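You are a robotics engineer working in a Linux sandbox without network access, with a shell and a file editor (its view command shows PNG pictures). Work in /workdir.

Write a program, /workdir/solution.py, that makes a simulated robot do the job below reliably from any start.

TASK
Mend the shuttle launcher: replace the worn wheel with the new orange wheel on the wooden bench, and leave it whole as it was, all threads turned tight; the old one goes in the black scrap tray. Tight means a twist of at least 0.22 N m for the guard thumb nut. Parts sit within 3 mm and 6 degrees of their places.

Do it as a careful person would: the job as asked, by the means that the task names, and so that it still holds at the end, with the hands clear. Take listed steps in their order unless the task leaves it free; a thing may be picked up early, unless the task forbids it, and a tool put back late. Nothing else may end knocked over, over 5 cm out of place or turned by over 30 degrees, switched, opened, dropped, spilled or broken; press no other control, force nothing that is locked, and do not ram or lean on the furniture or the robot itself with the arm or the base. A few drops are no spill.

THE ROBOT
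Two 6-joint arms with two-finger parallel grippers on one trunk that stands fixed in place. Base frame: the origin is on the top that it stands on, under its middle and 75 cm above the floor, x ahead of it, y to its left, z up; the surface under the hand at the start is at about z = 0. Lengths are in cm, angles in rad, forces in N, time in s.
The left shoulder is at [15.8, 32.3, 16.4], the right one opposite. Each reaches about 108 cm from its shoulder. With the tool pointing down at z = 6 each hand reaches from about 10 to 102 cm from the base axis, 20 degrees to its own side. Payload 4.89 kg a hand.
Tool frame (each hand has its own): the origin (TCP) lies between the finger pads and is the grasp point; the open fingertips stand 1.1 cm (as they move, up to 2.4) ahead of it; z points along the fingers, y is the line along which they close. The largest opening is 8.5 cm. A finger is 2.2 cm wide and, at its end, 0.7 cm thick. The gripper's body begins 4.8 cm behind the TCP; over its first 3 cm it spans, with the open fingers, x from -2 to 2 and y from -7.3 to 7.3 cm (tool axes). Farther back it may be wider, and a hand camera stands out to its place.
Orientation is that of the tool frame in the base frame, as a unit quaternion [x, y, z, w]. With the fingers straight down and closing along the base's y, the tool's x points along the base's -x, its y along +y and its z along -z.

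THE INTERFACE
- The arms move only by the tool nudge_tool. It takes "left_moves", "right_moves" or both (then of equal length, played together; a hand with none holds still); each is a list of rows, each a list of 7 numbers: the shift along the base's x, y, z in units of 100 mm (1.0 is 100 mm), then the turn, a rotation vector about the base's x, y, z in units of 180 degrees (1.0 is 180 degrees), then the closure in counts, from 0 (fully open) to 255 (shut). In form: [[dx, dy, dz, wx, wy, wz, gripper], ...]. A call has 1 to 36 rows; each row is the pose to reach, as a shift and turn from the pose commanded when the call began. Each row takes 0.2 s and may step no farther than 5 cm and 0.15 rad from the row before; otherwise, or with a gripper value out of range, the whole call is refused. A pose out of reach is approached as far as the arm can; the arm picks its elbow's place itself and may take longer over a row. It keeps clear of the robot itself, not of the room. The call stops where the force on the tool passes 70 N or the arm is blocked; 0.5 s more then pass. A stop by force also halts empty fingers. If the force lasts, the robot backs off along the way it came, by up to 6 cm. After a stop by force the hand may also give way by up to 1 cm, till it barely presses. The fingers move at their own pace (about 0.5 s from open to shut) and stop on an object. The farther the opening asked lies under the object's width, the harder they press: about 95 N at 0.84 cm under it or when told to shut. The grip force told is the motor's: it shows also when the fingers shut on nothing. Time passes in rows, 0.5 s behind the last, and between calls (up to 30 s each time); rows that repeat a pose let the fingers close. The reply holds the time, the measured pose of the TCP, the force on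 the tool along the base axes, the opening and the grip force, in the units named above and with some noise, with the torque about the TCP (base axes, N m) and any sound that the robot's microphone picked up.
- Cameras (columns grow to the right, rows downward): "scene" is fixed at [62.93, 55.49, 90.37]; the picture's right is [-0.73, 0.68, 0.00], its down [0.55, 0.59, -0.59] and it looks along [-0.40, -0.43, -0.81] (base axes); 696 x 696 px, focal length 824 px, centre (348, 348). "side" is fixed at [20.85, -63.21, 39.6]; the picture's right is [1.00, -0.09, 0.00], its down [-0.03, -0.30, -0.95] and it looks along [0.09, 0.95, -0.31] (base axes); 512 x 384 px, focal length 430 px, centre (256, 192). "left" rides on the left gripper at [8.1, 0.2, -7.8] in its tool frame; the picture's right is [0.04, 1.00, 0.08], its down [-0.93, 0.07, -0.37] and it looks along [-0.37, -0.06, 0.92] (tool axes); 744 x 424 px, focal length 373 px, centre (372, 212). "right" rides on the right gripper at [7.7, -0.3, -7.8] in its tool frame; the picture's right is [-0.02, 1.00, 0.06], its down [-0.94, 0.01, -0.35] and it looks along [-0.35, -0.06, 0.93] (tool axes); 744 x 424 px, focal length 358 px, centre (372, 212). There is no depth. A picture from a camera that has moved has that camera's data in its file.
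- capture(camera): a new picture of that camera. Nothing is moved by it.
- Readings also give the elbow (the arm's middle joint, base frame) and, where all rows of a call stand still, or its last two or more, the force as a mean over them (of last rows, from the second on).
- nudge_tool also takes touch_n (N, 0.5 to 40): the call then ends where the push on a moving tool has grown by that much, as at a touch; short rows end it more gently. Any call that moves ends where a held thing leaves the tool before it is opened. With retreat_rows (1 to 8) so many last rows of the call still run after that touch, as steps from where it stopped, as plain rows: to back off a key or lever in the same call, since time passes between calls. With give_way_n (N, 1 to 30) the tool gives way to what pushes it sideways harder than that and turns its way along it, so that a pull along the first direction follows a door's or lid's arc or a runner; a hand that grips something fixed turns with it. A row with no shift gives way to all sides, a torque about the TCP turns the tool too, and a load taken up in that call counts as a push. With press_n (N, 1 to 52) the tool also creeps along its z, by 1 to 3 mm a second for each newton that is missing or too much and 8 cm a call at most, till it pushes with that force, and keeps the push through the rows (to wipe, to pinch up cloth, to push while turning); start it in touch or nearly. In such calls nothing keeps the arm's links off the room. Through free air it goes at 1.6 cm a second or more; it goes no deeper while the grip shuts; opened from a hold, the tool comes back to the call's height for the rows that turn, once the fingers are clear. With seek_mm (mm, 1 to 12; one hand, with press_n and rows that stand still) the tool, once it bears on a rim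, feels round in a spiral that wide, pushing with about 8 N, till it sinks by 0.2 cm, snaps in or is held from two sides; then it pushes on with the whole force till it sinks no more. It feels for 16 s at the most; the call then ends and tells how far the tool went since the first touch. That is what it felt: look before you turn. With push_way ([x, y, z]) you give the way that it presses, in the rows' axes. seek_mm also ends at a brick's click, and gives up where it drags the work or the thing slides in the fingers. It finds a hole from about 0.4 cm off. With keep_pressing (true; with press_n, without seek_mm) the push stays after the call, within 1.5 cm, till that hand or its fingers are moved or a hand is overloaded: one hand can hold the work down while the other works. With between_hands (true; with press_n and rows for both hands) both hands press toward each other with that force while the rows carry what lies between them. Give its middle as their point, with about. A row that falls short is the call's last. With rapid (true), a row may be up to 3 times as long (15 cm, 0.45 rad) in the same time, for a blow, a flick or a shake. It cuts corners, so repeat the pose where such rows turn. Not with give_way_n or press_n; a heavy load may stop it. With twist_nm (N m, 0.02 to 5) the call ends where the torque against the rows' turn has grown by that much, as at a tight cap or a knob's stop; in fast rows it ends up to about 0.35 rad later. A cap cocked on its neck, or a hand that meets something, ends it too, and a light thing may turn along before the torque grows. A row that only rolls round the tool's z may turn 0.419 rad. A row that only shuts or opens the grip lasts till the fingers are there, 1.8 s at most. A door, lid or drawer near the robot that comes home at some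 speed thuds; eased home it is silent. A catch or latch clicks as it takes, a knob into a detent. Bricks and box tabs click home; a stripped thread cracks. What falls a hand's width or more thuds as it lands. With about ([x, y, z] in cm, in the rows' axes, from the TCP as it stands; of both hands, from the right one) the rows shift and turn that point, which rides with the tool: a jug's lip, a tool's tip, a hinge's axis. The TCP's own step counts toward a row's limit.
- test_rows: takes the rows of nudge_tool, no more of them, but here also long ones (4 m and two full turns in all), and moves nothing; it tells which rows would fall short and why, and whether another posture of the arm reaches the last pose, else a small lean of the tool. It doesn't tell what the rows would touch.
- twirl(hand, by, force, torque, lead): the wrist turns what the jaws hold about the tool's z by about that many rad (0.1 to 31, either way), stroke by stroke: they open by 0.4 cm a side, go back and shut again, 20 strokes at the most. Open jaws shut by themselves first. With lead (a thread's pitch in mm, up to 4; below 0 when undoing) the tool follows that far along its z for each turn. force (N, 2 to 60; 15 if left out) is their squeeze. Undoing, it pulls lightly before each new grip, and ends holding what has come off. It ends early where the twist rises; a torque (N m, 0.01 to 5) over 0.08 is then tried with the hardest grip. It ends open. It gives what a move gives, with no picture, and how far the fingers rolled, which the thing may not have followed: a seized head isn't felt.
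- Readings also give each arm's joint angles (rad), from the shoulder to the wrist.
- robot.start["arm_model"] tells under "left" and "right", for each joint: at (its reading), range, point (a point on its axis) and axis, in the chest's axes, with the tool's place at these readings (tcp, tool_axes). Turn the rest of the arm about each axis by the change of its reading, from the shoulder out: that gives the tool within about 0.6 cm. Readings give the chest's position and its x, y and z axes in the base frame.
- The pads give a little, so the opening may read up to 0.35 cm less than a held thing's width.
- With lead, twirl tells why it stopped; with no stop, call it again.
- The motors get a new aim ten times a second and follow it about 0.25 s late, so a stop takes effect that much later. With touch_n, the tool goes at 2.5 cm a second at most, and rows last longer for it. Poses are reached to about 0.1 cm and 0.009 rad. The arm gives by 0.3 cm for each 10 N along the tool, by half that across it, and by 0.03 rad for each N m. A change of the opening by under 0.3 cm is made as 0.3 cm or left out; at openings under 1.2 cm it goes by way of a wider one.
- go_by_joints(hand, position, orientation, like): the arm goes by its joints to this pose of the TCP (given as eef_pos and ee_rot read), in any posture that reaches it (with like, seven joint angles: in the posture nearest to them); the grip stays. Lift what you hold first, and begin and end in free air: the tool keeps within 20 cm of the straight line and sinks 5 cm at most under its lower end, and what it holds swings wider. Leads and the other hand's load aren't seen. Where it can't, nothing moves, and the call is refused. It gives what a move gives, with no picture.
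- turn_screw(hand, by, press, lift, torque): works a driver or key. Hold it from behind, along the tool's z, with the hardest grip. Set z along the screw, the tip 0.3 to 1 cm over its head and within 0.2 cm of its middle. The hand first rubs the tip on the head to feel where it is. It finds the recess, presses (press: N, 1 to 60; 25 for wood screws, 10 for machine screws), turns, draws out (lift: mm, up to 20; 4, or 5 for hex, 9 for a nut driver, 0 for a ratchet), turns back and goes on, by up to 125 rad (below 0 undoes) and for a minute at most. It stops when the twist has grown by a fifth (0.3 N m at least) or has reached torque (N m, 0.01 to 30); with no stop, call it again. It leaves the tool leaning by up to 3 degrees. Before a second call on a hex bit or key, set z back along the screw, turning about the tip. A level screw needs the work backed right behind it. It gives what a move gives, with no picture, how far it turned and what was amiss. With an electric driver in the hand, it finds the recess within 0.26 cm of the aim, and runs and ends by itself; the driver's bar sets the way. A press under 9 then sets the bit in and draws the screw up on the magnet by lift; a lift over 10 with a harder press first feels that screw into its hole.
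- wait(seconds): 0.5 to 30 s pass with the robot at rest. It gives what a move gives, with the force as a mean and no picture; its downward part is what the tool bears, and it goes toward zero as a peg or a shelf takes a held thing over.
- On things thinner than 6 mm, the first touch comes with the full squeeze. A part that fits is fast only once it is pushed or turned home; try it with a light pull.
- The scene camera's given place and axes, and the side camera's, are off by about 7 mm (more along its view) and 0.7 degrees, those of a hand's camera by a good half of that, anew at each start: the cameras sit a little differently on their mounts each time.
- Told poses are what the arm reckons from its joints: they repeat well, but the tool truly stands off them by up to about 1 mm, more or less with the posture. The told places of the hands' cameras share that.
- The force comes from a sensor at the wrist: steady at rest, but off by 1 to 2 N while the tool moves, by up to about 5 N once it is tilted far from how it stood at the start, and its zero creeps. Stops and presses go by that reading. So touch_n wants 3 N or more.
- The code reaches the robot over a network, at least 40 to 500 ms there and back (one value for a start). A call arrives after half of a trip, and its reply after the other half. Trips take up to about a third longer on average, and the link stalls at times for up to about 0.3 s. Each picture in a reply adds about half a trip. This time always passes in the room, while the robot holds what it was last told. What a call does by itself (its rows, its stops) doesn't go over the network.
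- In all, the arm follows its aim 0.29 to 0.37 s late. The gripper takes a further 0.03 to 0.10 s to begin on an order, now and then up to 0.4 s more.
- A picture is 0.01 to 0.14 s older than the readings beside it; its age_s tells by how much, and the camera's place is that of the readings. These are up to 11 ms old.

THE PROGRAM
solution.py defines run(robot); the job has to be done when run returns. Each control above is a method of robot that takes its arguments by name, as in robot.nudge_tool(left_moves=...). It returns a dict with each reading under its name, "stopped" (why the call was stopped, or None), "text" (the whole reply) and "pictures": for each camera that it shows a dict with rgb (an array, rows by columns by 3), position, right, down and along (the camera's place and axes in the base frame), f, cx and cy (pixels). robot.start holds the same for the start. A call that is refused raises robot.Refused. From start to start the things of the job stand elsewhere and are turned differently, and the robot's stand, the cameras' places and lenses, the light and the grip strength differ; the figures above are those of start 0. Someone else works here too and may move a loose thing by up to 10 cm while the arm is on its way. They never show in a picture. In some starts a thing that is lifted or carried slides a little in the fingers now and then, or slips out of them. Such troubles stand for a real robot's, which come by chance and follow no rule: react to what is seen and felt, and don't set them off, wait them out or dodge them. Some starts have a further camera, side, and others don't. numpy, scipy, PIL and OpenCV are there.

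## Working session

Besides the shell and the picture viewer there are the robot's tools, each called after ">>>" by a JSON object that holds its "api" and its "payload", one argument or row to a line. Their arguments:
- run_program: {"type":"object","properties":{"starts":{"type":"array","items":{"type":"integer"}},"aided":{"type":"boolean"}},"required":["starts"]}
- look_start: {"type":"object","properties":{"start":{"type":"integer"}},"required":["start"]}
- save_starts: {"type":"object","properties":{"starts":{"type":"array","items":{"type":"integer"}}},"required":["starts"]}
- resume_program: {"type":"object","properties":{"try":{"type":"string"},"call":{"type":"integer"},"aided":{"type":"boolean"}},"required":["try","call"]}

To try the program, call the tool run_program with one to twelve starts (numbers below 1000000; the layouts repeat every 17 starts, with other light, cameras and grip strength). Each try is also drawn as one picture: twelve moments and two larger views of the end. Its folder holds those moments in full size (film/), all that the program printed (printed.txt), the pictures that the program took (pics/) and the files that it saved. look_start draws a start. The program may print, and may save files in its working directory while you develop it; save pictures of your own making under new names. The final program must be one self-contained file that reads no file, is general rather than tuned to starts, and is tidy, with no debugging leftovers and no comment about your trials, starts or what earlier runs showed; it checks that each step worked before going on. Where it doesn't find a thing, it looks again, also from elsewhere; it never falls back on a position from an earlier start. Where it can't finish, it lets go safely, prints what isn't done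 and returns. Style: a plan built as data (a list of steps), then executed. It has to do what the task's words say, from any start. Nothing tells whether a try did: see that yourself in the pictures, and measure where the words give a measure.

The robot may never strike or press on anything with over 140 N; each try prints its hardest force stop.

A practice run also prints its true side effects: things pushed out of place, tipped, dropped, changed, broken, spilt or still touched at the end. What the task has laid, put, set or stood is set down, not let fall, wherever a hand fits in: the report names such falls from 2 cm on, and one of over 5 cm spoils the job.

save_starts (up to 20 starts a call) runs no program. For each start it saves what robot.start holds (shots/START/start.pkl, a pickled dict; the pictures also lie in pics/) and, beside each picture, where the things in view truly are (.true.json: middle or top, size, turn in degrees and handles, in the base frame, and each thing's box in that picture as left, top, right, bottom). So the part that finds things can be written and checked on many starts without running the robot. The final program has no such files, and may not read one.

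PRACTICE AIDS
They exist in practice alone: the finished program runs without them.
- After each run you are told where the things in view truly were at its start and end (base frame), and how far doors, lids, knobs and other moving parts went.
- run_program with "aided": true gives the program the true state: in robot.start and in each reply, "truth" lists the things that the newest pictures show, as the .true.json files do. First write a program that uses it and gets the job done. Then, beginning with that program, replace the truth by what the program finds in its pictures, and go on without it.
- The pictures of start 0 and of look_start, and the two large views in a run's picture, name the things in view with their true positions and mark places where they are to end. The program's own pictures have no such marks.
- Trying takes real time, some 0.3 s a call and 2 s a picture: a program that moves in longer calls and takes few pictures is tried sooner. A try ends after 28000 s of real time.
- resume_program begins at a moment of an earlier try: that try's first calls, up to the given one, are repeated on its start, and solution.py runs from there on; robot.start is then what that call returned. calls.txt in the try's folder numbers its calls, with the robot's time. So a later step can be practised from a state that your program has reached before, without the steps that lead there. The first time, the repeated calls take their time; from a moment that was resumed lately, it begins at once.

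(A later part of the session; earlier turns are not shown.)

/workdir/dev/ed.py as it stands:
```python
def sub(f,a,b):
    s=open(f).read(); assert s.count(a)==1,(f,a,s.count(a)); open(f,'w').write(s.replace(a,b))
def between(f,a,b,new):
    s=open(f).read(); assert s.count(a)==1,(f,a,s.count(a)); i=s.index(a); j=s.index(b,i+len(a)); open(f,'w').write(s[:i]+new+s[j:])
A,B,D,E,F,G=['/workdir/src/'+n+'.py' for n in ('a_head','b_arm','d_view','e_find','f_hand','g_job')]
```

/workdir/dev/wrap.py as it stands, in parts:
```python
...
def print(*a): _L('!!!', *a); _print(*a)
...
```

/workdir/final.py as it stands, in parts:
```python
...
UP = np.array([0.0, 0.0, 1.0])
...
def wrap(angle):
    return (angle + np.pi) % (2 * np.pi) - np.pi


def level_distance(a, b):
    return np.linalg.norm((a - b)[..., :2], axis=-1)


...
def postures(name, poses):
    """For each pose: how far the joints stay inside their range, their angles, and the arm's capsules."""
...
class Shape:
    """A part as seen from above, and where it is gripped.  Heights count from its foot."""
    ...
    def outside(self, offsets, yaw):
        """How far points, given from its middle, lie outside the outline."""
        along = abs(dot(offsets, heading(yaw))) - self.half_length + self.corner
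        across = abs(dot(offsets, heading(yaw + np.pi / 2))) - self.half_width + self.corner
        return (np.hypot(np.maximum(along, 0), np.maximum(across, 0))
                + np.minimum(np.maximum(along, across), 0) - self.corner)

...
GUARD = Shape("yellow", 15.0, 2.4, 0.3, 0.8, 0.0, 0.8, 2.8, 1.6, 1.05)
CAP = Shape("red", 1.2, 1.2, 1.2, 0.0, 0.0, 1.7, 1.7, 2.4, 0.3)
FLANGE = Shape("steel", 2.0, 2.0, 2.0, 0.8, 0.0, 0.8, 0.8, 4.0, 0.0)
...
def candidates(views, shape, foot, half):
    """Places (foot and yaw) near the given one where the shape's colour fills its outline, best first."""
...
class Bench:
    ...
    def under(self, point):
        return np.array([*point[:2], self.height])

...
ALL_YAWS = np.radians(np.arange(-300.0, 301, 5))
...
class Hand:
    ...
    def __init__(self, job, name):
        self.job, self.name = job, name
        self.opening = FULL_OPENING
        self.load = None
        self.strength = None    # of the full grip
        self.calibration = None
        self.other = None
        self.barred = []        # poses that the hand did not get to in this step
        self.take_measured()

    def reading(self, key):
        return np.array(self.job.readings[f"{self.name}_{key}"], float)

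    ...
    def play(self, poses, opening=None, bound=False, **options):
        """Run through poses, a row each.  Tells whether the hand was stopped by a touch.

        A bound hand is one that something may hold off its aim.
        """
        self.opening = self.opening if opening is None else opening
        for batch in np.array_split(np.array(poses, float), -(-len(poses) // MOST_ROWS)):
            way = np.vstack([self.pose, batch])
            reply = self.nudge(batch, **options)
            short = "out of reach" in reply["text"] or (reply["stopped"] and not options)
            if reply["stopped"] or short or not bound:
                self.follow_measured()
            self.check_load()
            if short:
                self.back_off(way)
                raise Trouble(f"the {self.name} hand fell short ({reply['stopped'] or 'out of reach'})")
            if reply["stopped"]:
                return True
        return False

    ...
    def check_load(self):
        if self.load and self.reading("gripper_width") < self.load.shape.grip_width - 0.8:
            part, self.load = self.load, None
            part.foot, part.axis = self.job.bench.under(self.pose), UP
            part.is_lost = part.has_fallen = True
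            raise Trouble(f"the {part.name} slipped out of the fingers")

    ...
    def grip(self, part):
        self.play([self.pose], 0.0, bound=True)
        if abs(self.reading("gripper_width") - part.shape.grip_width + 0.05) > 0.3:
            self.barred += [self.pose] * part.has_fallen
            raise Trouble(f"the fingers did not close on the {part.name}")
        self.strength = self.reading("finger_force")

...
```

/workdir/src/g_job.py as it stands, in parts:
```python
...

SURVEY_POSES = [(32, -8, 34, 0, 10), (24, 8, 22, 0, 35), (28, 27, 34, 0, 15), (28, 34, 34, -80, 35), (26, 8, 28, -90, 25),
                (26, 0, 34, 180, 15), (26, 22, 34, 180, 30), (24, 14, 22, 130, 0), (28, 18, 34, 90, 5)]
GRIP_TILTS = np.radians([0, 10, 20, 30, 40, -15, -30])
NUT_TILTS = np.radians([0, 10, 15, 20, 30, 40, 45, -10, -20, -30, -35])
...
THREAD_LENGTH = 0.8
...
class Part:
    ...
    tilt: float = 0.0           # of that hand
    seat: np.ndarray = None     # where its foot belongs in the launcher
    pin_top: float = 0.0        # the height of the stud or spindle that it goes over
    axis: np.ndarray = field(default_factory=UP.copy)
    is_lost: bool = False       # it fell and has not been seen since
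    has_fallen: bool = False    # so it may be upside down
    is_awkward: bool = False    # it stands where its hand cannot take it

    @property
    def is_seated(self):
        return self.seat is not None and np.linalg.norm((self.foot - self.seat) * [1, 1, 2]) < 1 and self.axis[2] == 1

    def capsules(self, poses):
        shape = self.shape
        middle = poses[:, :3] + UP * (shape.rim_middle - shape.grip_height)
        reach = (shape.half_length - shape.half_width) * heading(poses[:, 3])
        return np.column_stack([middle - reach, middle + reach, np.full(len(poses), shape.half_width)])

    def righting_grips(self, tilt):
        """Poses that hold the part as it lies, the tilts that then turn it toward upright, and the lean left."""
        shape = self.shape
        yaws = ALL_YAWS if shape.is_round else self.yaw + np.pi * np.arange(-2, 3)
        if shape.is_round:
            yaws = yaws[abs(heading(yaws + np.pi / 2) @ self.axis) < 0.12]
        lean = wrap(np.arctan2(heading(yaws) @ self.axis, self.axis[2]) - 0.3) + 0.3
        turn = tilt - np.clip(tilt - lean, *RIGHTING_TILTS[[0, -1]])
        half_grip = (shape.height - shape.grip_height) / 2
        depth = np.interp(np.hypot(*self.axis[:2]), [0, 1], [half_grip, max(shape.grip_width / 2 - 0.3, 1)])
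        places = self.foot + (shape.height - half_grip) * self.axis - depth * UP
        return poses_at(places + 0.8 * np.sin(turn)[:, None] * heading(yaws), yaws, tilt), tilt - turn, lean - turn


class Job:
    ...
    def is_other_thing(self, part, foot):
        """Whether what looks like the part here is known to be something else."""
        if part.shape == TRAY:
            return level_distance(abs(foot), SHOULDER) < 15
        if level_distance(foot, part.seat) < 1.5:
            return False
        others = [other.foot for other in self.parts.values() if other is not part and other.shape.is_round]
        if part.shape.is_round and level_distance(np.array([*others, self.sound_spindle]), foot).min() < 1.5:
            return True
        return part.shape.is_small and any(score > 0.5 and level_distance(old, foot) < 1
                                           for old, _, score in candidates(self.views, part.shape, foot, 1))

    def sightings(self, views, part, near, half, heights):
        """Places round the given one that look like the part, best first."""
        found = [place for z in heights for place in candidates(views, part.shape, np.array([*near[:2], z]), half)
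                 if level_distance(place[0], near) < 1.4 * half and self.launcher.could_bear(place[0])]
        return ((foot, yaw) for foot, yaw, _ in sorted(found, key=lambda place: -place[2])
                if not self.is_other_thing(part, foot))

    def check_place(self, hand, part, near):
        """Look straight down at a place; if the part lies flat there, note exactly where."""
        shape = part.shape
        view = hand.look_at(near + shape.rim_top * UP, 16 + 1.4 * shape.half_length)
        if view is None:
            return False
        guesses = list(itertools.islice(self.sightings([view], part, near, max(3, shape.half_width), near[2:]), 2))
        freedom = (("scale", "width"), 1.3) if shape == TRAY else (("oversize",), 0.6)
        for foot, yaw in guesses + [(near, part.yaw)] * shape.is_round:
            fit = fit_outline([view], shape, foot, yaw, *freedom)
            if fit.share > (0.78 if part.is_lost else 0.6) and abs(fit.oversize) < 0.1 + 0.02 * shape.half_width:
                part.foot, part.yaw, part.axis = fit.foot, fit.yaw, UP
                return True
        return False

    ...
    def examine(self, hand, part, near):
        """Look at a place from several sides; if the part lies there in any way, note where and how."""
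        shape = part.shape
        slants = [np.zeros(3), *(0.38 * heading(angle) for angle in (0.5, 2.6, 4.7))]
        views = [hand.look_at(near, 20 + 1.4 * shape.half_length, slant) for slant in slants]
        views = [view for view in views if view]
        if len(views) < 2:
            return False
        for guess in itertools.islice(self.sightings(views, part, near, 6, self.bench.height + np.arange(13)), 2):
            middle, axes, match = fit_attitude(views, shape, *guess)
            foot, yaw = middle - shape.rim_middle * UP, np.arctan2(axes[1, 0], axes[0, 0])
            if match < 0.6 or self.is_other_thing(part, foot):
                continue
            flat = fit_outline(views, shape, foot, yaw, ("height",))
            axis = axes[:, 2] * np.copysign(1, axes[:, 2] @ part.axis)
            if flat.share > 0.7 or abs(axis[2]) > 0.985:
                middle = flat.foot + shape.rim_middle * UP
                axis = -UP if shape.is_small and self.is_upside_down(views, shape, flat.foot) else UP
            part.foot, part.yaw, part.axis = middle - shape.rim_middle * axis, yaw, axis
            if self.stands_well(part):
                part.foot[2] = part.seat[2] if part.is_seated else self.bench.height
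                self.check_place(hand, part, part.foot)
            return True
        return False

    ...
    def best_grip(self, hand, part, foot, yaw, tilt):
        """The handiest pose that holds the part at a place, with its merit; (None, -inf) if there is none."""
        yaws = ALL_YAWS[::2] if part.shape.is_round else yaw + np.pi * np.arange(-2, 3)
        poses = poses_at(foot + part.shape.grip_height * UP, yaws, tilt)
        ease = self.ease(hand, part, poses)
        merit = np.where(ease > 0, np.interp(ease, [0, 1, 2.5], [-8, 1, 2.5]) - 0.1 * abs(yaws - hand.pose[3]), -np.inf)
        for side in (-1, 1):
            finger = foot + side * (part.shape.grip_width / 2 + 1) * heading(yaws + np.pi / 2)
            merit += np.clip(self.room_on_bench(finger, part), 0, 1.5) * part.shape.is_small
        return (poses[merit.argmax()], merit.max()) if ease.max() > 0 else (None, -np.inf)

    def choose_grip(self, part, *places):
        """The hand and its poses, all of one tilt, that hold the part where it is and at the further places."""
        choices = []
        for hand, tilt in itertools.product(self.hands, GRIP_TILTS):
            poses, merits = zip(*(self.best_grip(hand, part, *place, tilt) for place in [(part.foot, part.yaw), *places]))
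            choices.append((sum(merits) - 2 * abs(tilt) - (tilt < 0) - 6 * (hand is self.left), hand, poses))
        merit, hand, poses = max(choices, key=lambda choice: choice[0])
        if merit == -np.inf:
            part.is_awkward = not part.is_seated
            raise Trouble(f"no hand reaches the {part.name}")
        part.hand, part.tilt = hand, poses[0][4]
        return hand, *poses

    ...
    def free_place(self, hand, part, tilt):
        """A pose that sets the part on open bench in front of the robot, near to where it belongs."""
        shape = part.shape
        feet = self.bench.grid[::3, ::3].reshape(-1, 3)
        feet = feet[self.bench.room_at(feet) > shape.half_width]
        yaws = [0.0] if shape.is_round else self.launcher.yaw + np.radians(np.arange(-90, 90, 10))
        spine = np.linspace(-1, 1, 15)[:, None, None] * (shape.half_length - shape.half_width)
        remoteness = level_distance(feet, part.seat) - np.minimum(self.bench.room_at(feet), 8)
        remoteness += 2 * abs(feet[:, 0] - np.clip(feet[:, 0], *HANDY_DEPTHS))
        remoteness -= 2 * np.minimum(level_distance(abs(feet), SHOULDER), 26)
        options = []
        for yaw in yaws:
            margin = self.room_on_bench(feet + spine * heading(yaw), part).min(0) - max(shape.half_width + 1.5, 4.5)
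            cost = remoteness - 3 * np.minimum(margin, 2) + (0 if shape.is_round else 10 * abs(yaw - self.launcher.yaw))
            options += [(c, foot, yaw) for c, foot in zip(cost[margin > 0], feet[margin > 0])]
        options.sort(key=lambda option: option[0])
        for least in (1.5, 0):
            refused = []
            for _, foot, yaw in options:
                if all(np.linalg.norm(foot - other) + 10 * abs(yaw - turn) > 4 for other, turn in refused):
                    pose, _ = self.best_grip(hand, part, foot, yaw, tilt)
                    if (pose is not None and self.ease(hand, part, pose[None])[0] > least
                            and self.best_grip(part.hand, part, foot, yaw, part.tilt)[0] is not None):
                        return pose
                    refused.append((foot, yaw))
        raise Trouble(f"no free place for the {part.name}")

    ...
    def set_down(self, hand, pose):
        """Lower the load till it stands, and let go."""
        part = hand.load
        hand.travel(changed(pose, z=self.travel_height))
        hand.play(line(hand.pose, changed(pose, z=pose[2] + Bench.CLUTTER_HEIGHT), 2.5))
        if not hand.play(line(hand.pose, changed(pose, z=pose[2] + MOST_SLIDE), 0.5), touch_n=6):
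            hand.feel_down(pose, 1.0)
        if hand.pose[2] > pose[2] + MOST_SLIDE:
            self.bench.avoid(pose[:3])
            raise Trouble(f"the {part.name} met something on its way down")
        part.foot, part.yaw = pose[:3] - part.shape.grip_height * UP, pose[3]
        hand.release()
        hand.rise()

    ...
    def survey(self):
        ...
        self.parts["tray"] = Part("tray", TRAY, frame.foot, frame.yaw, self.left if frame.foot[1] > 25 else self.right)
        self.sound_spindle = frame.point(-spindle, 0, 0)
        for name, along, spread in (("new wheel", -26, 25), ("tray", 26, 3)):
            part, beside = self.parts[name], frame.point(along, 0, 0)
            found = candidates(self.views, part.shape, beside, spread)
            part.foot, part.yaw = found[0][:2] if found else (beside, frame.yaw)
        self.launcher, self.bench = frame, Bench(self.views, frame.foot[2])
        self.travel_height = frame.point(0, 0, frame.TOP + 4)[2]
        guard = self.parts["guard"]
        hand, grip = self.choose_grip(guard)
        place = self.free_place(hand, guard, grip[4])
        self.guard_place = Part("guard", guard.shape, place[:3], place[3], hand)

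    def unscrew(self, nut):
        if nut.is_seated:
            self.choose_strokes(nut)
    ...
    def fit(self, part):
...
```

View /workdir/v/a.jpg

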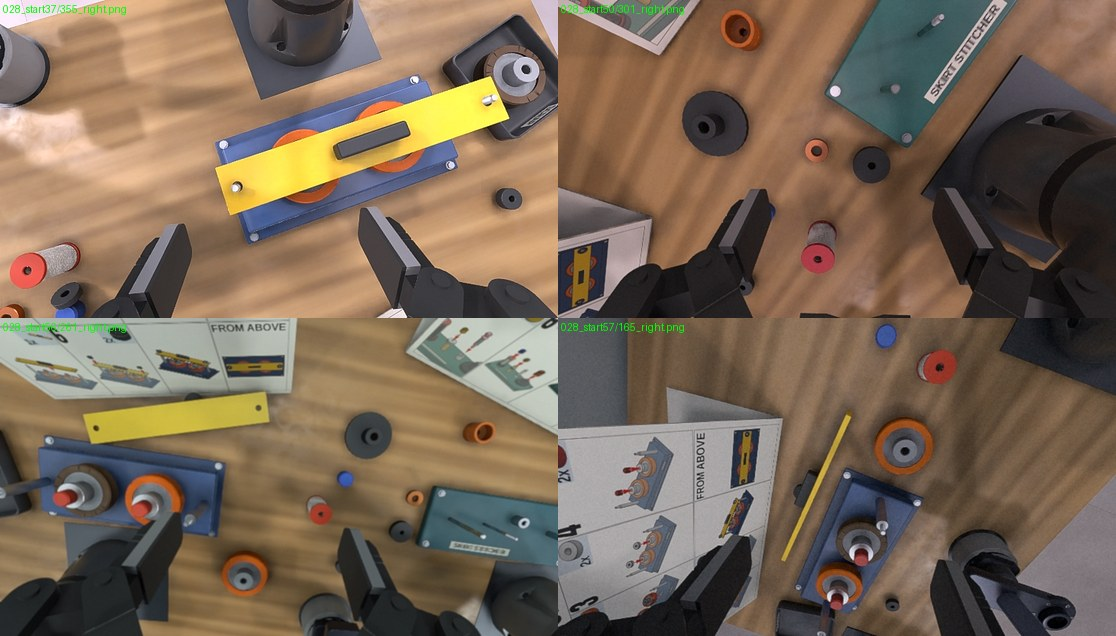

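```bash
cd /workdir && grep -c "leant" runs/02[68]*/log.txt | grep -v ":0"; grep -h -m3 "leant" runs/028_start36/log.txt | sed 's/_nu2<//' | cut -c1-250; grep -h -B1 "passed its limit" runs/028_start41/log.txt | sed 's/_nu2<//'| cut -c1-200; awk '/=== scrap/,/=== fit new/' runs/028_start42/log.txt | grep "FOUND\|release<set\|INJ\|grip<" | sed 's/_nu2<//'| cut -c1-150
python3 - <<'E'
import sys; sys.path.insert(0,'dev')
from ed import *
# guard keeps its way round
sub(G,'''        yaws = ALL_YAWS[::2] if part.shape.is_round else yaw + np.pi * np.arange(-2, 3)
''','''        yaws = ALL_YAWS[::2] if part.shape.is_round else wrap(yaw) + 2 * np.pi * np.arange(-1, 2)
''')
sub(G,'''ALL_YAWS if shape.is_round else self.yaw + np.pi * np.arange(-2, 3)''','''ALL_YAWS if shape.is_round else wrap(self.yaw) + np.pi * np.arange(-2, 3)''')
between(G,"        for hand, tilt in itertools.product(self.hands, GRIP_TILTS):","            choices.append((sum(merits)",'''        for hand, tilt, turn in itertools.product(self.hands, GRIP_TILTS, [0] if part.shape.is_round else [0, np.pi]):
            poses, merits = zip(*(self.best_grip(hand, part, foot, yaw + turn, tilt)
                                  for foot, yaw in [(part.foot, part.yaw), *places]))
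''')
between(G,"            cost = remoteness - 3 * np.minimum(margin, 2)","        options.sort(",'''            cost = remoteness - 3 * np.minimum(margin, 2) + 10 * abs(turn)
            options += [(c, foot, yaw + end) for c, foot in zip(cost[margin > 0], feet[margin > 0]) for end in shape.ends]
''')
sub(G,"[0] if part.shape.is_round else [0, np.pi]):","part.shape.ends):")
sub(G,"for hand, tilt, turn in","for hand, tilt, end in"); sub(G,"foot, yaw + turn, tilt)","foot, yaw + end, tilt)")
sub(G,'''        yaws = [0.0] if shape.is_round else self.launcher.yaw + np.radians(np.arange(-90, 90, 10))
''','')
sub(G,'''        for yaw in yaws:
            margin =''','''        for turn in [0.0] if shape.is_round else np.radians(np.arange(-90, 90, 10)):
            yaw = self.launcher.yaw + turn
            margin =''')
sub(E,'''    @property
    def rim_middle(self):''','''    @property
    def ends(self):
        """The turns that give another grip of the same kind."""
        return [0.0] if self.is_round else [0.0, np.pi]

    @property
    def rim_middle(self):''')
sub(G,'''    def capsules(self, poses):''','''    def note(self, foot, yaw, axis):
        """Take over a seen place.  The ends look alike, so the part is taken to have turned the shorter way."""
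        self.foot, self.yaw, self.axis = foot, self.yaw + wrap(2 * (yaw - self.yaw)) / 2, axis

    def capsules(self, poses):''')
sub(G,"part.foot, part.yaw, part.axis = fit.foot, fit.yaw, UP","part.note(fit.foot, fit.yaw, UP)")
sub(G,"part.foot, part.yaw, part.axis = middle - shape.rim_middle * axis, yaw, axis","part.note(middle - shape.rim_middle * axis, yaw, axis)")
sub(G,"part.shape.grip_height * UP, pose[3]\n","part.shape.grip_height * UP, pose[3] + hand.load_yaw\n")
sub(F,"        self.load = None\n        self.strength","        self.load = None\n        self.load_yaw = 0.0     # against the hand's own\n        self.strength")
sub(F,"part.foot, part.axis = self.job.bench.under(self.pose), UP","part.foot, part.yaw, part.axis = self.job.bench.under(self.pose), self.pose[3] + self.load_yaw, UP")
sub(F,'''        self.strength = self.reading("finger_force")''','''        self.strength, self.load_yaw = self.reading("finger_force"), part.yaw - self.pose[3]''')
# nut at the top of its thread
between(G,"        return self.seat is not None and np.linalg.norm","    def note(",'''        if self.seat is None or self.axis[2] < 1 or level_distance(self.foot, self.seat) > 1:
            return False
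        return -0.5 < self.foot[2] - self.seat[2] < 0.5 + THREAD_LENGTH * self.name.endswith("nut")

''')
# look-alikes
between(G,"        return part.shape.is_small and any(score > 0.5","    def sightings",'''        guard = self.parts["guard"]
        if part.shape.colour == GUARD_HANDLE.colour and GUARD_HANDLE.outside(foot - guard.foot, guard.yaw) < 0.5:
            return True
        return part.shape.is_small and any(level_distance(old, foot) < 1
                                           for old, _, _ in candidates(self.views, part.shape, foot, 1))

''')
sub(E,'CAP = Shape(','GUARD_HANDLE = Shape("black", 3.0, 0.8, 0.3, 0.0, 0.8, 2.8, 2.8)\nCAP = Shape(')
sub(F,'''short = "out of reach" in reply["text"] or (reply["stopped"] and not options)''','''short = reply["stopped"] if not options else None
            short = short or next((words for words in ("out of reach", "leant on") if words in reply["text"]), None)''')
sub(F,'''fell short ({reply['stopped'] or 'out of reach'})")''','''fell short ({short})")''')
between(G,"SURVEY_POSES = ","GRIP_TILTS",'''SURVEY_POSES = [(38, -24, 36, 0, 20), (32, -8, 34, 0, 10), (24, 8, 22, 0, 35), (28, 27, 34, 0, 15),
                (28, 34, 34, -80, 35), (26, 8, 28, -90, 25), (26, 0, 34, 180, 15), (26, 22, 34, 180, 30),
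                (24, 14, 22, 130, 0), (28, 18, 34, 90, 5)]       # yaw and tilt in degrees
''')
E
python3 - <<'E'
exec(open('/workdir/dev/vl.py').read())
p=np.array([[38,-24,36,0,np.radians(20)]]); l,j,c=postures('right',p); print(l,j,c[0,5:,:3].max(0),c[0,5:,2].min())
E
grep -h "left the tool" runs/0[12]*/log.txt | grep -v '!!!' | grep -o " w=[0-9.]*" | sort | uniq -c | sort -rn | head
```

```text
runs/028_start36/log.txt:3
runs/028_start63/log.txt:20
400 t=770 L travel<look_at n=14  p=55.14,77.31,15.81 a=-23.9,30.1 F=1.4,0.2,0.9 Tz=0.06 w=8.52/0  the left wrist leant on something, up to 175 N | hardest press of base, trunk or arm so far: 55 N | stops so far: 1 | stopped in row 13: the arm was blo
574 t=1012 L travel<look_at n=14  p=55.64,78.29,16.37 a=-32.0,31.3 F=1.5,-0.1,0.9 Tz=0.07 w=8.52/0  the left wrist leant on something, up to 155 N | hardest press of base, trunk or arm so far: 123 N | stops so far: 2 | stopped in row 13: the arm was 
744 t=1248 L travel<look_at n=9  p=55.27,76.12,19.04 a=-11.5,27.4 F=1.9,0.5,1.0 Tz=0.07 w=8.52/0  the left wrist leant on something, up to 117 N | hardest press of base, trunk or arm so far: 123 N | stops so far: 3 | stopped in row 9: the arm was blo
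   INJECTED DROP right nut
57 t=126 R unscrew n=4  p=28.44,27.49,12.71 a=158.1,0.1 F=-0.3,-0.1,3.0 Tz=0.0 w=0.0/77 [right nut off 0.06,-0.09,-1.30 yaw 45.0 tilt 0] head pan, tilt: [0.607, 0.956] | stops so far: 1, the hardest a
206 t=501 L grip<pick_up n=1  p=26.27,36.59,5.62 a=-20.0,30.0 F=-0.1,0.7,4.2 Tz=0.12 w=3.6/38  
   INJECTED DROP worn wheel
   FOUND worn wheel 25.10,58.48,0.12 lean 0 [worn wheel off 0.00,0.02,0.15 yaw -65.0 tilt 0]
230 t=555 L grip<pick_up n=1  p=25.16,58.44,2.36 a=9.9,30.0 F=0.5,0.6,0.8 Tz=0.08 w=3.57/38  
236 t=567 L release<set_down n=1  p=25.04,58.37,2.35 a=9.9,30.0 F=0.4,0.3,0.7 Tz=0.06 w=5.0/0  
   FOUND worn wheel 24.98,58.38,0.12 lean 0 [worn wheel off 0.02,0.02,0.15 yaw -65.0 tilt 0]
[1.18] [[ 0.11 -0.14  1.55  1.06  1.53  0.1 ]] [ 47.3  -18.7   65.07] 44.222655541220576
     21  w=0.0
```

```bash
cd /workdir; ls; wc -l src/*; cat dev/build.sh; cat src/a_head.py src/b_arm.py
```

```text
__pycache__
bak
dev
final.py
pics
runs
shots
solution.py
src
start0
truthlib.py
v
   47 src/a_head.py
  115 src/b_arm.py
  109 src/d_view.py
  296 src/e_find.py
  215 src/f_hand.py
  677 src/g_job.py
 1459 total
#!/bin/bash
cd /workdir; cat src/*.py > final.py; cat final.py dev/wrap.py > solution.py
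if [ -n "$1" ]; then echo "RESUME=('$1',$2,${3:-99})" >> solution.py; else echo "RESUME=None" >> solution.py; fi
echo "DROPS=${DROPS:-0}" >> solution.py
python3 -m py_compile solution.py
"""Mend the shuttle launcher: swap its worn wheel for the new one and close it up again.

Lengths are in cm, angles in rad, forces in N.  A hand's pose is five numbers: x and y of the
upright line that the fingers pinch, the height of the lowest fingertip corner, the yaw, and
the tilt about the line along which the fingers close.
"""
import itertools
from dataclasses import astuple, dataclass, field, replace

import cv2
import numpy as np
from scipy import ndimage
from scipy.optimize import differential_evolution, least_squares
from scipy.spatial.transform import Rotation

UP = np.array([0.0, 0.0, 1.0])


class Trouble(Exception):
    """A step did not work out; it may be tried again."""


def unit(v):
    return v / np.linalg.norm(v, axis=-1, keepdims=True)


def dot(a, b):
    return (a * b).sum(-1)


def heading(angle):
    return np.stack([np.cos(angle), np.sin(angle), np.zeros_like(angle)], -1)


def wrap(angle):
    return (angle + np.pi) % (2 * np.pi) - np.pi


def level_distance(a, b):
    return np.linalg.norm((a - b)[..., :2], axis=-1)


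def level_grid(centre, half, cell):
    ticks = np.arange(-round(half / cell), round(half / cell) + 1) * cell
    return centre + np.stack([*np.meshgrid(ticks, ticks, indexing="ij"), np.zeros((len(ticks),) * 2)], -1)


# ---------------------------------------------------------------- the arms' geometry

SIDE = {"right": 1.0, "left": -1.0}
SHOULDER = np.array([6, 42, 16.4])      # where the left arm's first two axes cross
UPPER_ARM, FOREARM, WRIST_ASIDE, WRIST_AHEAD, TOOL_LENGTH = 42.5, 39.2, 13.4, 10.0, 24.2
FINGERTIP, FINGER_HALF_WIDTH, FULL_OPENING = 2.35, 1.1, 8.5
JOINT_RANGE = np.array([[-2.9, 2.9], [-1.6, 1.9], [0.3, 2.8], [-1.1, 4.7], [0.35, 2.8], [-2.98, 2.98]])

# Capsules of an arm: base, shoulder, upper arm, elbow, forearm, three wrists, palm, knuckles,
# two fingers, camera.  Each keeps one berth from the robot itself and another from the room.
LINK_RADIUS = np.array([6, 6, 5, 5.5, 3.8, 4.5, 4.5, 4.2, 5.2, 2, 1.2, 1.2, 2.2])
LINK_BERTH = np.array([0, 0, 5.05, 2.5, 3.0, 3.2, 3.2, 2.4, 3.5, 3.0, 2.8, 2.8, 2.6])
ROOM_BERTH = np.array([0, 0, 3.6, 3.5, 3.0, 2.0, 2.0, 1.5, 0.8, 0.8, 0, 0, 0.8])
UPPER_LINK = 2
BULKY_LINKS = [2, 3, 4, 5, 6, 7, 8, 9, 12]
OWN_PAIRS = np.array([(4, 0), (4, 1)] + [(a, b) for a in range(5, 13) for b in range(5 if a > 7 else 3)]).T


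def capsule(start, end, radius):
    return np.concatenate([start, end, [radius]])


NOTHING = np.zeros((0, 7))
TRUNK = np.array([capsule((0, 0, 11), (-19, 0, 79), 2), capsule((0, 0, 0), (0, 0, 6), 5),
                  capsule((-9, 0, 11), (4.5, 0, 11), 3)])


def gaps(a, b):
    """Distance between the surfaces of capsules (start, end, radius)."""
    da, db, r = a[..., 3:6] - a[..., :3], b[..., 3:6] - b[..., :3], a[..., :3] - b[..., :3]
    aa, bb, ab, ar, br = dot(da, da) + 1e-9, dot(db, db) + 1e-9, dot(da, db), dot(da, r), dot(db, r)
    s = np.clip((ab * br - ar * bb) / (aa * bb - ab * ab + 1e-9), 0, 1)
    t = np.clip((ab * s + br) / bb, 0, 1)
    s = np.clip((ab * t - ar) / aa, 0, 1)
    return np.linalg.norm(r + s[..., None] * da - t[..., None] * db, axis=-1) - a[..., 6] - b[..., 6]


def tool_frames(poses):
    """TCP and tool axes (as columns) of poses."""
    poses = np.asarray(poses, float)
    side = -heading(poses[..., 3])
    sin, cos = np.sin(poses[..., 4:]), np.cos(poses[..., 4:])
    x, z = side * cos + UP * sin, side * sin - UP * cos
    tcp = poses[..., :3] - side * sin + UP * (FINGERTIP * cos + FINGER_HALF_WIDTH * abs(sin))
    return tcp, np.stack([x, np.cross(z, x), z], -1)


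def tip_offset(pose):
    """From a pose's point to the middle of the lowest part of the shut fingertips."""
    tcp, axes = tool_frames(pose)
    return tcp + axes @ [-FINGER_HALF_WIDTH * np.sign(pose[4]), 0, FINGERTIP] - pose[:3]


def postures(name, poses):
    """For each pose: how far the joints stay inside their range, their angles, and the arm's capsules."""
    s = SIDE[name]
    tcp, axes = tool_frames(poses)
    x, y, z = np.moveaxis(axes, -1, 0)
    shoulder = SHOULDER * [1, -s, 1] + 0 * tcp
    wrist3 = tcp - TOOL_LENGTH * z
    d = wrist3 - shoulder
    span = np.hypot(d[:, 0], d[:, 1])
    pan = np.arctan2(d[:, 1], d[:, 0]) - s * np.arcsin(WRIST_ASIDE / np.maximum(span, WRIST_ASIDE))
    out, aside = heading(pan), s * heading(pan + np.pi / 2)
    pitch = np.arctan2(-dot(z, out), -z[:, 2])
    ahead = np.cos(pitch)[:, None] * out - np.sin(pitch)[:, None] * UP
    wrist2 = wrist3 - WRIST_AHEAD * ahead
    wrist1 = wrist2 - WRIST_ASIDE * aside
    r, h = dot(wrist1 - shoulder, out), (wrist1 - shoulder)[:, 2]
    bend = np.arccos(np.clip((r * r + h * h - UPPER_ARM ** 2 - FOREARM ** 2) / (2 * UPPER_ARM * FOREARM), -1, 1))
    lean = np.arctan2(r, h) - np.arctan2(FOREARM * np.sin(bend), UPPER_ARM + FOREARM * np.cos(bend))
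    roll = np.arctan2(-s * dot(x, np.cross(z, ahead)), -dot(x, ahead))
    joints = np.stack([s * pan, lean, bend, lean + bend - pitch, np.arccos(dot(z, aside)), roll], -1)
    leeway = np.minimum(joints - JOINT_RANGE[:, 0], JOINT_RANGE[:, 1] - joints).min(-1)
    leeway[(span < WRIST_ASIDE + 2) | (abs(roll - s * (pan - poses[:, 3])) > np.pi)] = -1
    upper = np.sin(lean)[:, None] * out + np.cos(lean)[:, None] * UP
    elbow = shoulder + UPPER_ARM * upper
    ends = [(shoulder - 10 * UP, shoulder + 2 * UP), (shoulder + 3.8 * aside, shoulder + 15.8 * aside),
            (shoulder + 13.8 * aside, shoulder + 13.8 * aside + 40 * upper),
            (elbow + 2.7 * aside, elbow + 14.7 * aside), (elbow + 0.7 * aside, wrist1 + 0.7 * aside),
            (wrist1 - 1.3 * aside, wrist2), (wrist2 - ahead, wrist3 + ahead), (wrist3 - 2 * z, wrist3 + 6 * z),
            (wrist3 + 6 * z, tcp - 11.5 * z), (tcp - 6.3 * z - 5.3 * y, tcp - 6.3 * z + 5.3 * y),
            (tcp - 6 * z + 5.3 * y, tcp + 4.6 * y), (tcp - 6 * z - 5.3 * y, tcp - 4.6 * y),
            (tcp - 12 * z + 3 * x, tcp - 9 * z + 8.4 * x)]
    links = np.stack([np.column_stack([a, b, np.full(len(tcp), radius)])
                      for (a, b), radius in zip(ends, LINK_RADIUS)], 1)
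    return leeway, joints, links


def line(start, goal, step=4.0, turn=0.14):
    """Poses along the straight way from start to goal, without the start."""
    d = goal - start
    count = int(max(1, np.ceil(np.linalg.norm(d[:3]) / step), np.ceil(np.linalg.norm(d[3:]) / turn)))
    return start + d * np.arange(1, count + 1)[:, None] / count


def effort(steps):
    """The size of a change of pose, its turns counted as lengths."""
    return np.linalg.norm(steps * np.array([1, 1, 1, 12, 20]), axis=-1)


def changed(poses, z=None, yaw=None):
    poses = np.array(poses, float)
    if z is not None:
        poses[..., 2] = z
    if yaw is not None:
        poses[..., 3] = yaw
    return poses


def poses_at(places, yaws, tilt):
    places, yaws = np.broadcast_arrays(places, np.asarray(yaws)[..., None])
    return np.concatenate([places, yaws[..., :1], np.full_like(yaws[..., :1], tilt)], -1)
```

```bash
cd /workdir; cat src/f_hand.py
```

```text
# ---------------------------------------------------------------- moving a hand

MOST_ROWS = 36
REST_POSE = {"right": np.array([32, -14, 36, 0, 0.0]), "left": np.array([-7.4, 26, 64, -np.pi / 2, 0])}
ALL_YAWS = np.radians(np.arange(-300.0, 301, 5))
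CAMERA_PLACE, CAMERA_DIP = np.array([7.9, 0, -7.8]), 0.35       # in the tool's frame, roughly: for aiming only


class Hand:
    """One arm: where it is, what it holds, and how it gets somewhere without meeting anything."""

    def __init__(self, job, name):
        self.job, self.name = job, name
        self.opening = FULL_OPENING
        self.load = None
        self.load_yaw = 0.0     # against the hand's own
        self.strength = None    # of the full grip
        self.calibration = None
        self.other = None
        self.barred = []        # poses that the hand did not get to in this step
        self.take_measured()

    def reading(self, key):
        return np.array(self.job.readings[f"{self.name}_{key}"], float)

    @property
    def force(self):
        steady = f"{self.name}_mean force" in self.job.readings
        return self.reading("mean force" if steady else "contact_force")

    @property
    def measured(self):
        axes, joints = Rotation.from_quat(self.reading("ee_rot")).as_matrix(), self.reading("joint angles")
        near = SIDE[self.name] * (joints[0] - joints[-1])
        pose = np.array([0, 0, 0, near + wrap(np.arctan2(-axes[0, 1], axes[1, 1]) - near), np.arcsin(axes[2, 0])])
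        pose[:3] = self.reading("eef_pos") - tool_frames(pose)[0]
        return pose

    def take_measured(self):
        """Take the measured pose for the commanded one, from which rows count."""
        self.aim = self.reading("eef_pos"), Rotation.from_quat(self.reading("ee_rot"))
        self.pose = self.measured

    def follow_measured(self):
        """Draw the commanded pose to the measured one, but for what is only the joints' friction."""
        shift = self.aim[0] - self.reading("eef_pos")
        turn = (self.aim[1] * Rotation.from_quat(self.reading("ee_rot")).inv()).as_rotvec()
        self.take_measured()
        self.aim = (self.aim[0] + 0.7 * shift * (abs(shift) < 0.15),
                    Rotation.from_rotvec(0.7 * turn * (abs(turn) < 0.015)) * self.aim[1])

    def nudge(self, poses, **options):
        tcp, axes = tool_frames(poses)
        turns = Rotation.from_matrix(axes)
        rows = np.column_stack([(tcp - self.aim[0]) / 10, (turns * self.aim[1].inv()).as_rotvec() / np.pi,
                                np.full(len(tcp), 255 * np.clip(1 - self.opening / FULL_OPENING, 0, 1))])
        reply = self.job.hear(self.job.robot.nudge_tool(**{f"{self.name}_moves": rows.tolist()}, **options))
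        self.aim, self.pose = (tcp[-1], turns[-1]), poses[-1]
        return reply

    def play(self, poses, opening=None, bound=False, **options):
        """Run through poses, a row each.  Tells whether the hand was stopped by a touch.

        A bound hand is one that something may hold off its aim.
        """
        self.opening = self.opening if opening is None else opening
        for batch in np.array_split(np.array(poses, float), -(-len(poses) // MOST_ROWS)):
            way = np.vstack([self.pose, batch])
            reply = self.nudge(batch, **options)
            short = reply["stopped"] if not options else None
            short = short or next((words for words in ("out of reach", "leant on") if words in reply["text"]), None)
            if reply["stopped"] or short or not bound:
                self.follow_measured()
            self.check_load()
            if short:
                self.back_off(way)
                raise Trouble(f"the {self.name} hand fell short ({short})")
            if reply["stopped"]:
                return True
        return False

    def back_off(self, way):
        """Go back a little along the way, and keep clear of this pose from now on."""
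        self.barred.append(self.pose)
        reached = effort(way - self.pose).argmin()
        self.nudge(line(self.pose, way[max(reached - 2, 0)]))
        self.follow_measured()

    def check_load(self):
        if self.load and self.reading("gripper_width") < self.load.shape.grip_width - 0.8:
            part, self.load = self.load, None
            part.foot, part.yaw, part.axis = self.job.bench.under(self.pose), self.pose[3] + self.load_yaw, UP
            part.is_lost = part.has_fallen = True
            raise Trouble(f"the {part.name} slipped out of the fingers")

    def clearance(self, poses, load=None):
        """The room left round the arm and its load at each pose, with the other arm at rest."""
        poses = np.array(poses, float)
        leeway, _, links = postures(self.name, poses)
        reached = leeway > -0.05
        room = np.full(len(poses), -np.inf)
        links = links[reached]
        other_arm = postures(self.other.name, REST_POSE[self.other.name][None])[2][0]
        least = [8 * leeway[reached],
                 (gaps(links[:, OWN_PAIRS[0]], links[:, OWN_PAIRS[1]]) - LINK_BERTH[OWN_PAIRS[0]]).min(1),
                 (gaps(links[:, 1:, None], np.vstack([other_arm, TRUNK])).min(2) - LINK_BERTH[1:]).min(1)]
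        least += [effort((poses[reached] - pose) * [1, 1, 0.3, 1, 1]) - 1.5 for pose in self.barred]
        bench, launcher = self.job.bench, self.job.launcher
        if bench:
            bulky = links[:, BULKY_LINKS]
            things = np.vstack([launcher.capsules(self.job.guard_on), bench.leaflets])
            corners = launcher.high_corners(self.job.guard_on)
            least += [(gaps(bulky[:, :, None], things).min(2) - ROOM_BERTH[BULKY_LINKS]).min(1),
                      2 * (gaps(links[:, UPPER_LINK, None], corners).min(1) - ROOM_BERTH[UPPER_LINK])]
            least += [(bench.gaps(ends) - bulky[..., 6]).min(1) - 0.5 for ends in (bulky[..., :3], bulky[..., 3:6])]
        if load:
            swept = load.capsules(poses[reached])[:, None]
            berths = (other_arm, 3.6), (links[:, :3], 3.6), (np.vstack([TRUNK, bench.leaflets]), 1.0)
            least += [gaps(swept, near).min(1) - berth for near, berth in berths]
        room[reached] = np.min(least, 0)
        return room

    def route(self, goal):
        """Corners of a clear way to the goal: straight if it can be, else by the shortest detour found."""
        enough = np.clip(self.clearance([self.pose, goal], self.load).min() - 0.3, -2, 0)

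        def clear(a, b):
            return self.clearance(line(a, b, 2.0, 0.1), self.load).min() >= enough

        if clear(self.pose, goal):
            return [goal]
        chance = np.random.default_rng(0)
        floor = min(self.pose[2], goal[2])
        for corners, tries in ((1, 300), (2, 1500)):
            shares = np.sort(chance.random((tries, corners, 1)), 1)
            spread = chance.random((tries, 1, 1)) * [18, 18, 15, 1.5, 0.5]
            vias = self.pose + shares * (goal - self.pose) + spread * chance.normal(size=(tries, corners, 5))
            vias[..., 2] = floor + abs(vias[..., 2] - floor)
            vias[..., 4] = np.clip(vias[..., 4], -0.9, 0.9)
            vias = vias[self.clearance(vias.reshape(-1, 5), self.load).reshape(tries, corners).min(1) > 0.5]
            ways = [np.array([self.pose, *via, goal]) for via in vias]
            for way in sorted(ways, key=lambda way: effort(np.diff(way, axis=0)).sum()):
                if all(map(clear, way, way[1:])):
                    return list(way[1:])
        return []

    def travel(self, goal, opening=None):
        """Go through free air to the goal."""
        corners = [self.pose] + self.route(np.array(goal, float))
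        if len(corners) == 1:
            self.barred.append(np.array(goal, float))
            raise Trouble(f"the {self.name} hand has no clear way")
        step = 2.5 if self.load else 4.0
        self.play(np.vstack([line(a, b, step) for a, b in zip(corners, corners[1:])] + [goal]), opening)

    def go_straight(self, pose):
        self.play([*line(self.pose, pose, 2.5), pose])

    def roll_to(self, pose, opening=None, bound=False):
        """Set the fingers, then turn about the upright line between them."""
        start = changed(pose, z=self.pose[2], yaw=self.pose[3])
        self.play([start, *line(start, pose, turn=0.14 if abs(pose[4]) > 1e-6 else 0.4), pose], opening, bound)

    def feel_down(self, pose, beyond):
        """Sink slowly to a little beyond the pose, or till something is touched.  Gives the height left."""
        self.play(line(changed(pose, z=self.pose[2]), changed(pose, z=pose[2] - beyond), 0.2), touch_n=4)
        return self.pose[2] - pose[2]

    def rise(self):
        """Go straight up to the height at which hands travel."""
        if self.job.bench and self.pose[2] < self.job.travel_height - 0.3:
            self.play(line(self.pose, changed(self.pose, z=self.job.travel_height), 2.0))

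    def grip(self, part):
        self.play([self.pose], 0.0, bound=True)
        if abs(self.reading("gripper_width") - part.shape.grip_width + 0.05) > 0.3:
            self.barred += [self.pose] * part.has_fallen
            raise Trouble(f"the fingers did not close on the {part.name}")
        self.strength, self.load_yaw = self.reading("finger_force"), part.yaw - self.pose[3]

    def release(self):
        self.load = None
        self.play([self.pose], self.reading("gripper_width") + 1.4)

    def capture(self):
        picture = self.job.robot.capture(camera=self.name)["pictures"][self.name]
        view = View(picture, self.reading("eef_pos"), Rotation.from_quat(self.reading("ee_rot")).as_matrix(),
                    self.reading("gripper_width"))
        if self.calibration:
            view.correct(*self.calibration)
        return view

    def viewpoints(self, eye, tilts):
        """The clear poses that put the camera at the eye."""
        poses = np.vstack([poses_at(eye, ALL_YAWS[::3], tilt) for tilt in np.radians(tilts)])
        tcp, axes = tool_frames(poses)
        poses[:, :3] += eye - tcp - axes @ CAMERA_PLACE
        poses[:, 2] = np.maximum(poses[:, 2], self.job.travel_height)
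        return poses[self.clearance(poses) > 1]

    def look_at(self, target, distance, slant=0):
        """Take a picture from above the target, as nearly with this slant as the arm gets; None if it can't."""
        inward = unit((np.array([35, -35 * SIDE[self.name], 0]) - target) * [1, 1, 0])
        for retreat in (0, 0.15, 0.3):
            way = UP + slant + retreat * inward
            poses = self.viewpoints(target + distance * way, (0, 15, 30))
            x, _, z = (way @ tool_frames(poses)[1]).T
            poses = poses[abs(np.arctan2(x, -z) - CAMERA_DIP) < 0.32]
            for pose in sorted(poses, key=lambda pose: effort(pose - self.pose))[:6:3]:
                if self.route(pose):
                    self.travel(pose, FULL_OPENING)
                    return self.capture()
        return None
```

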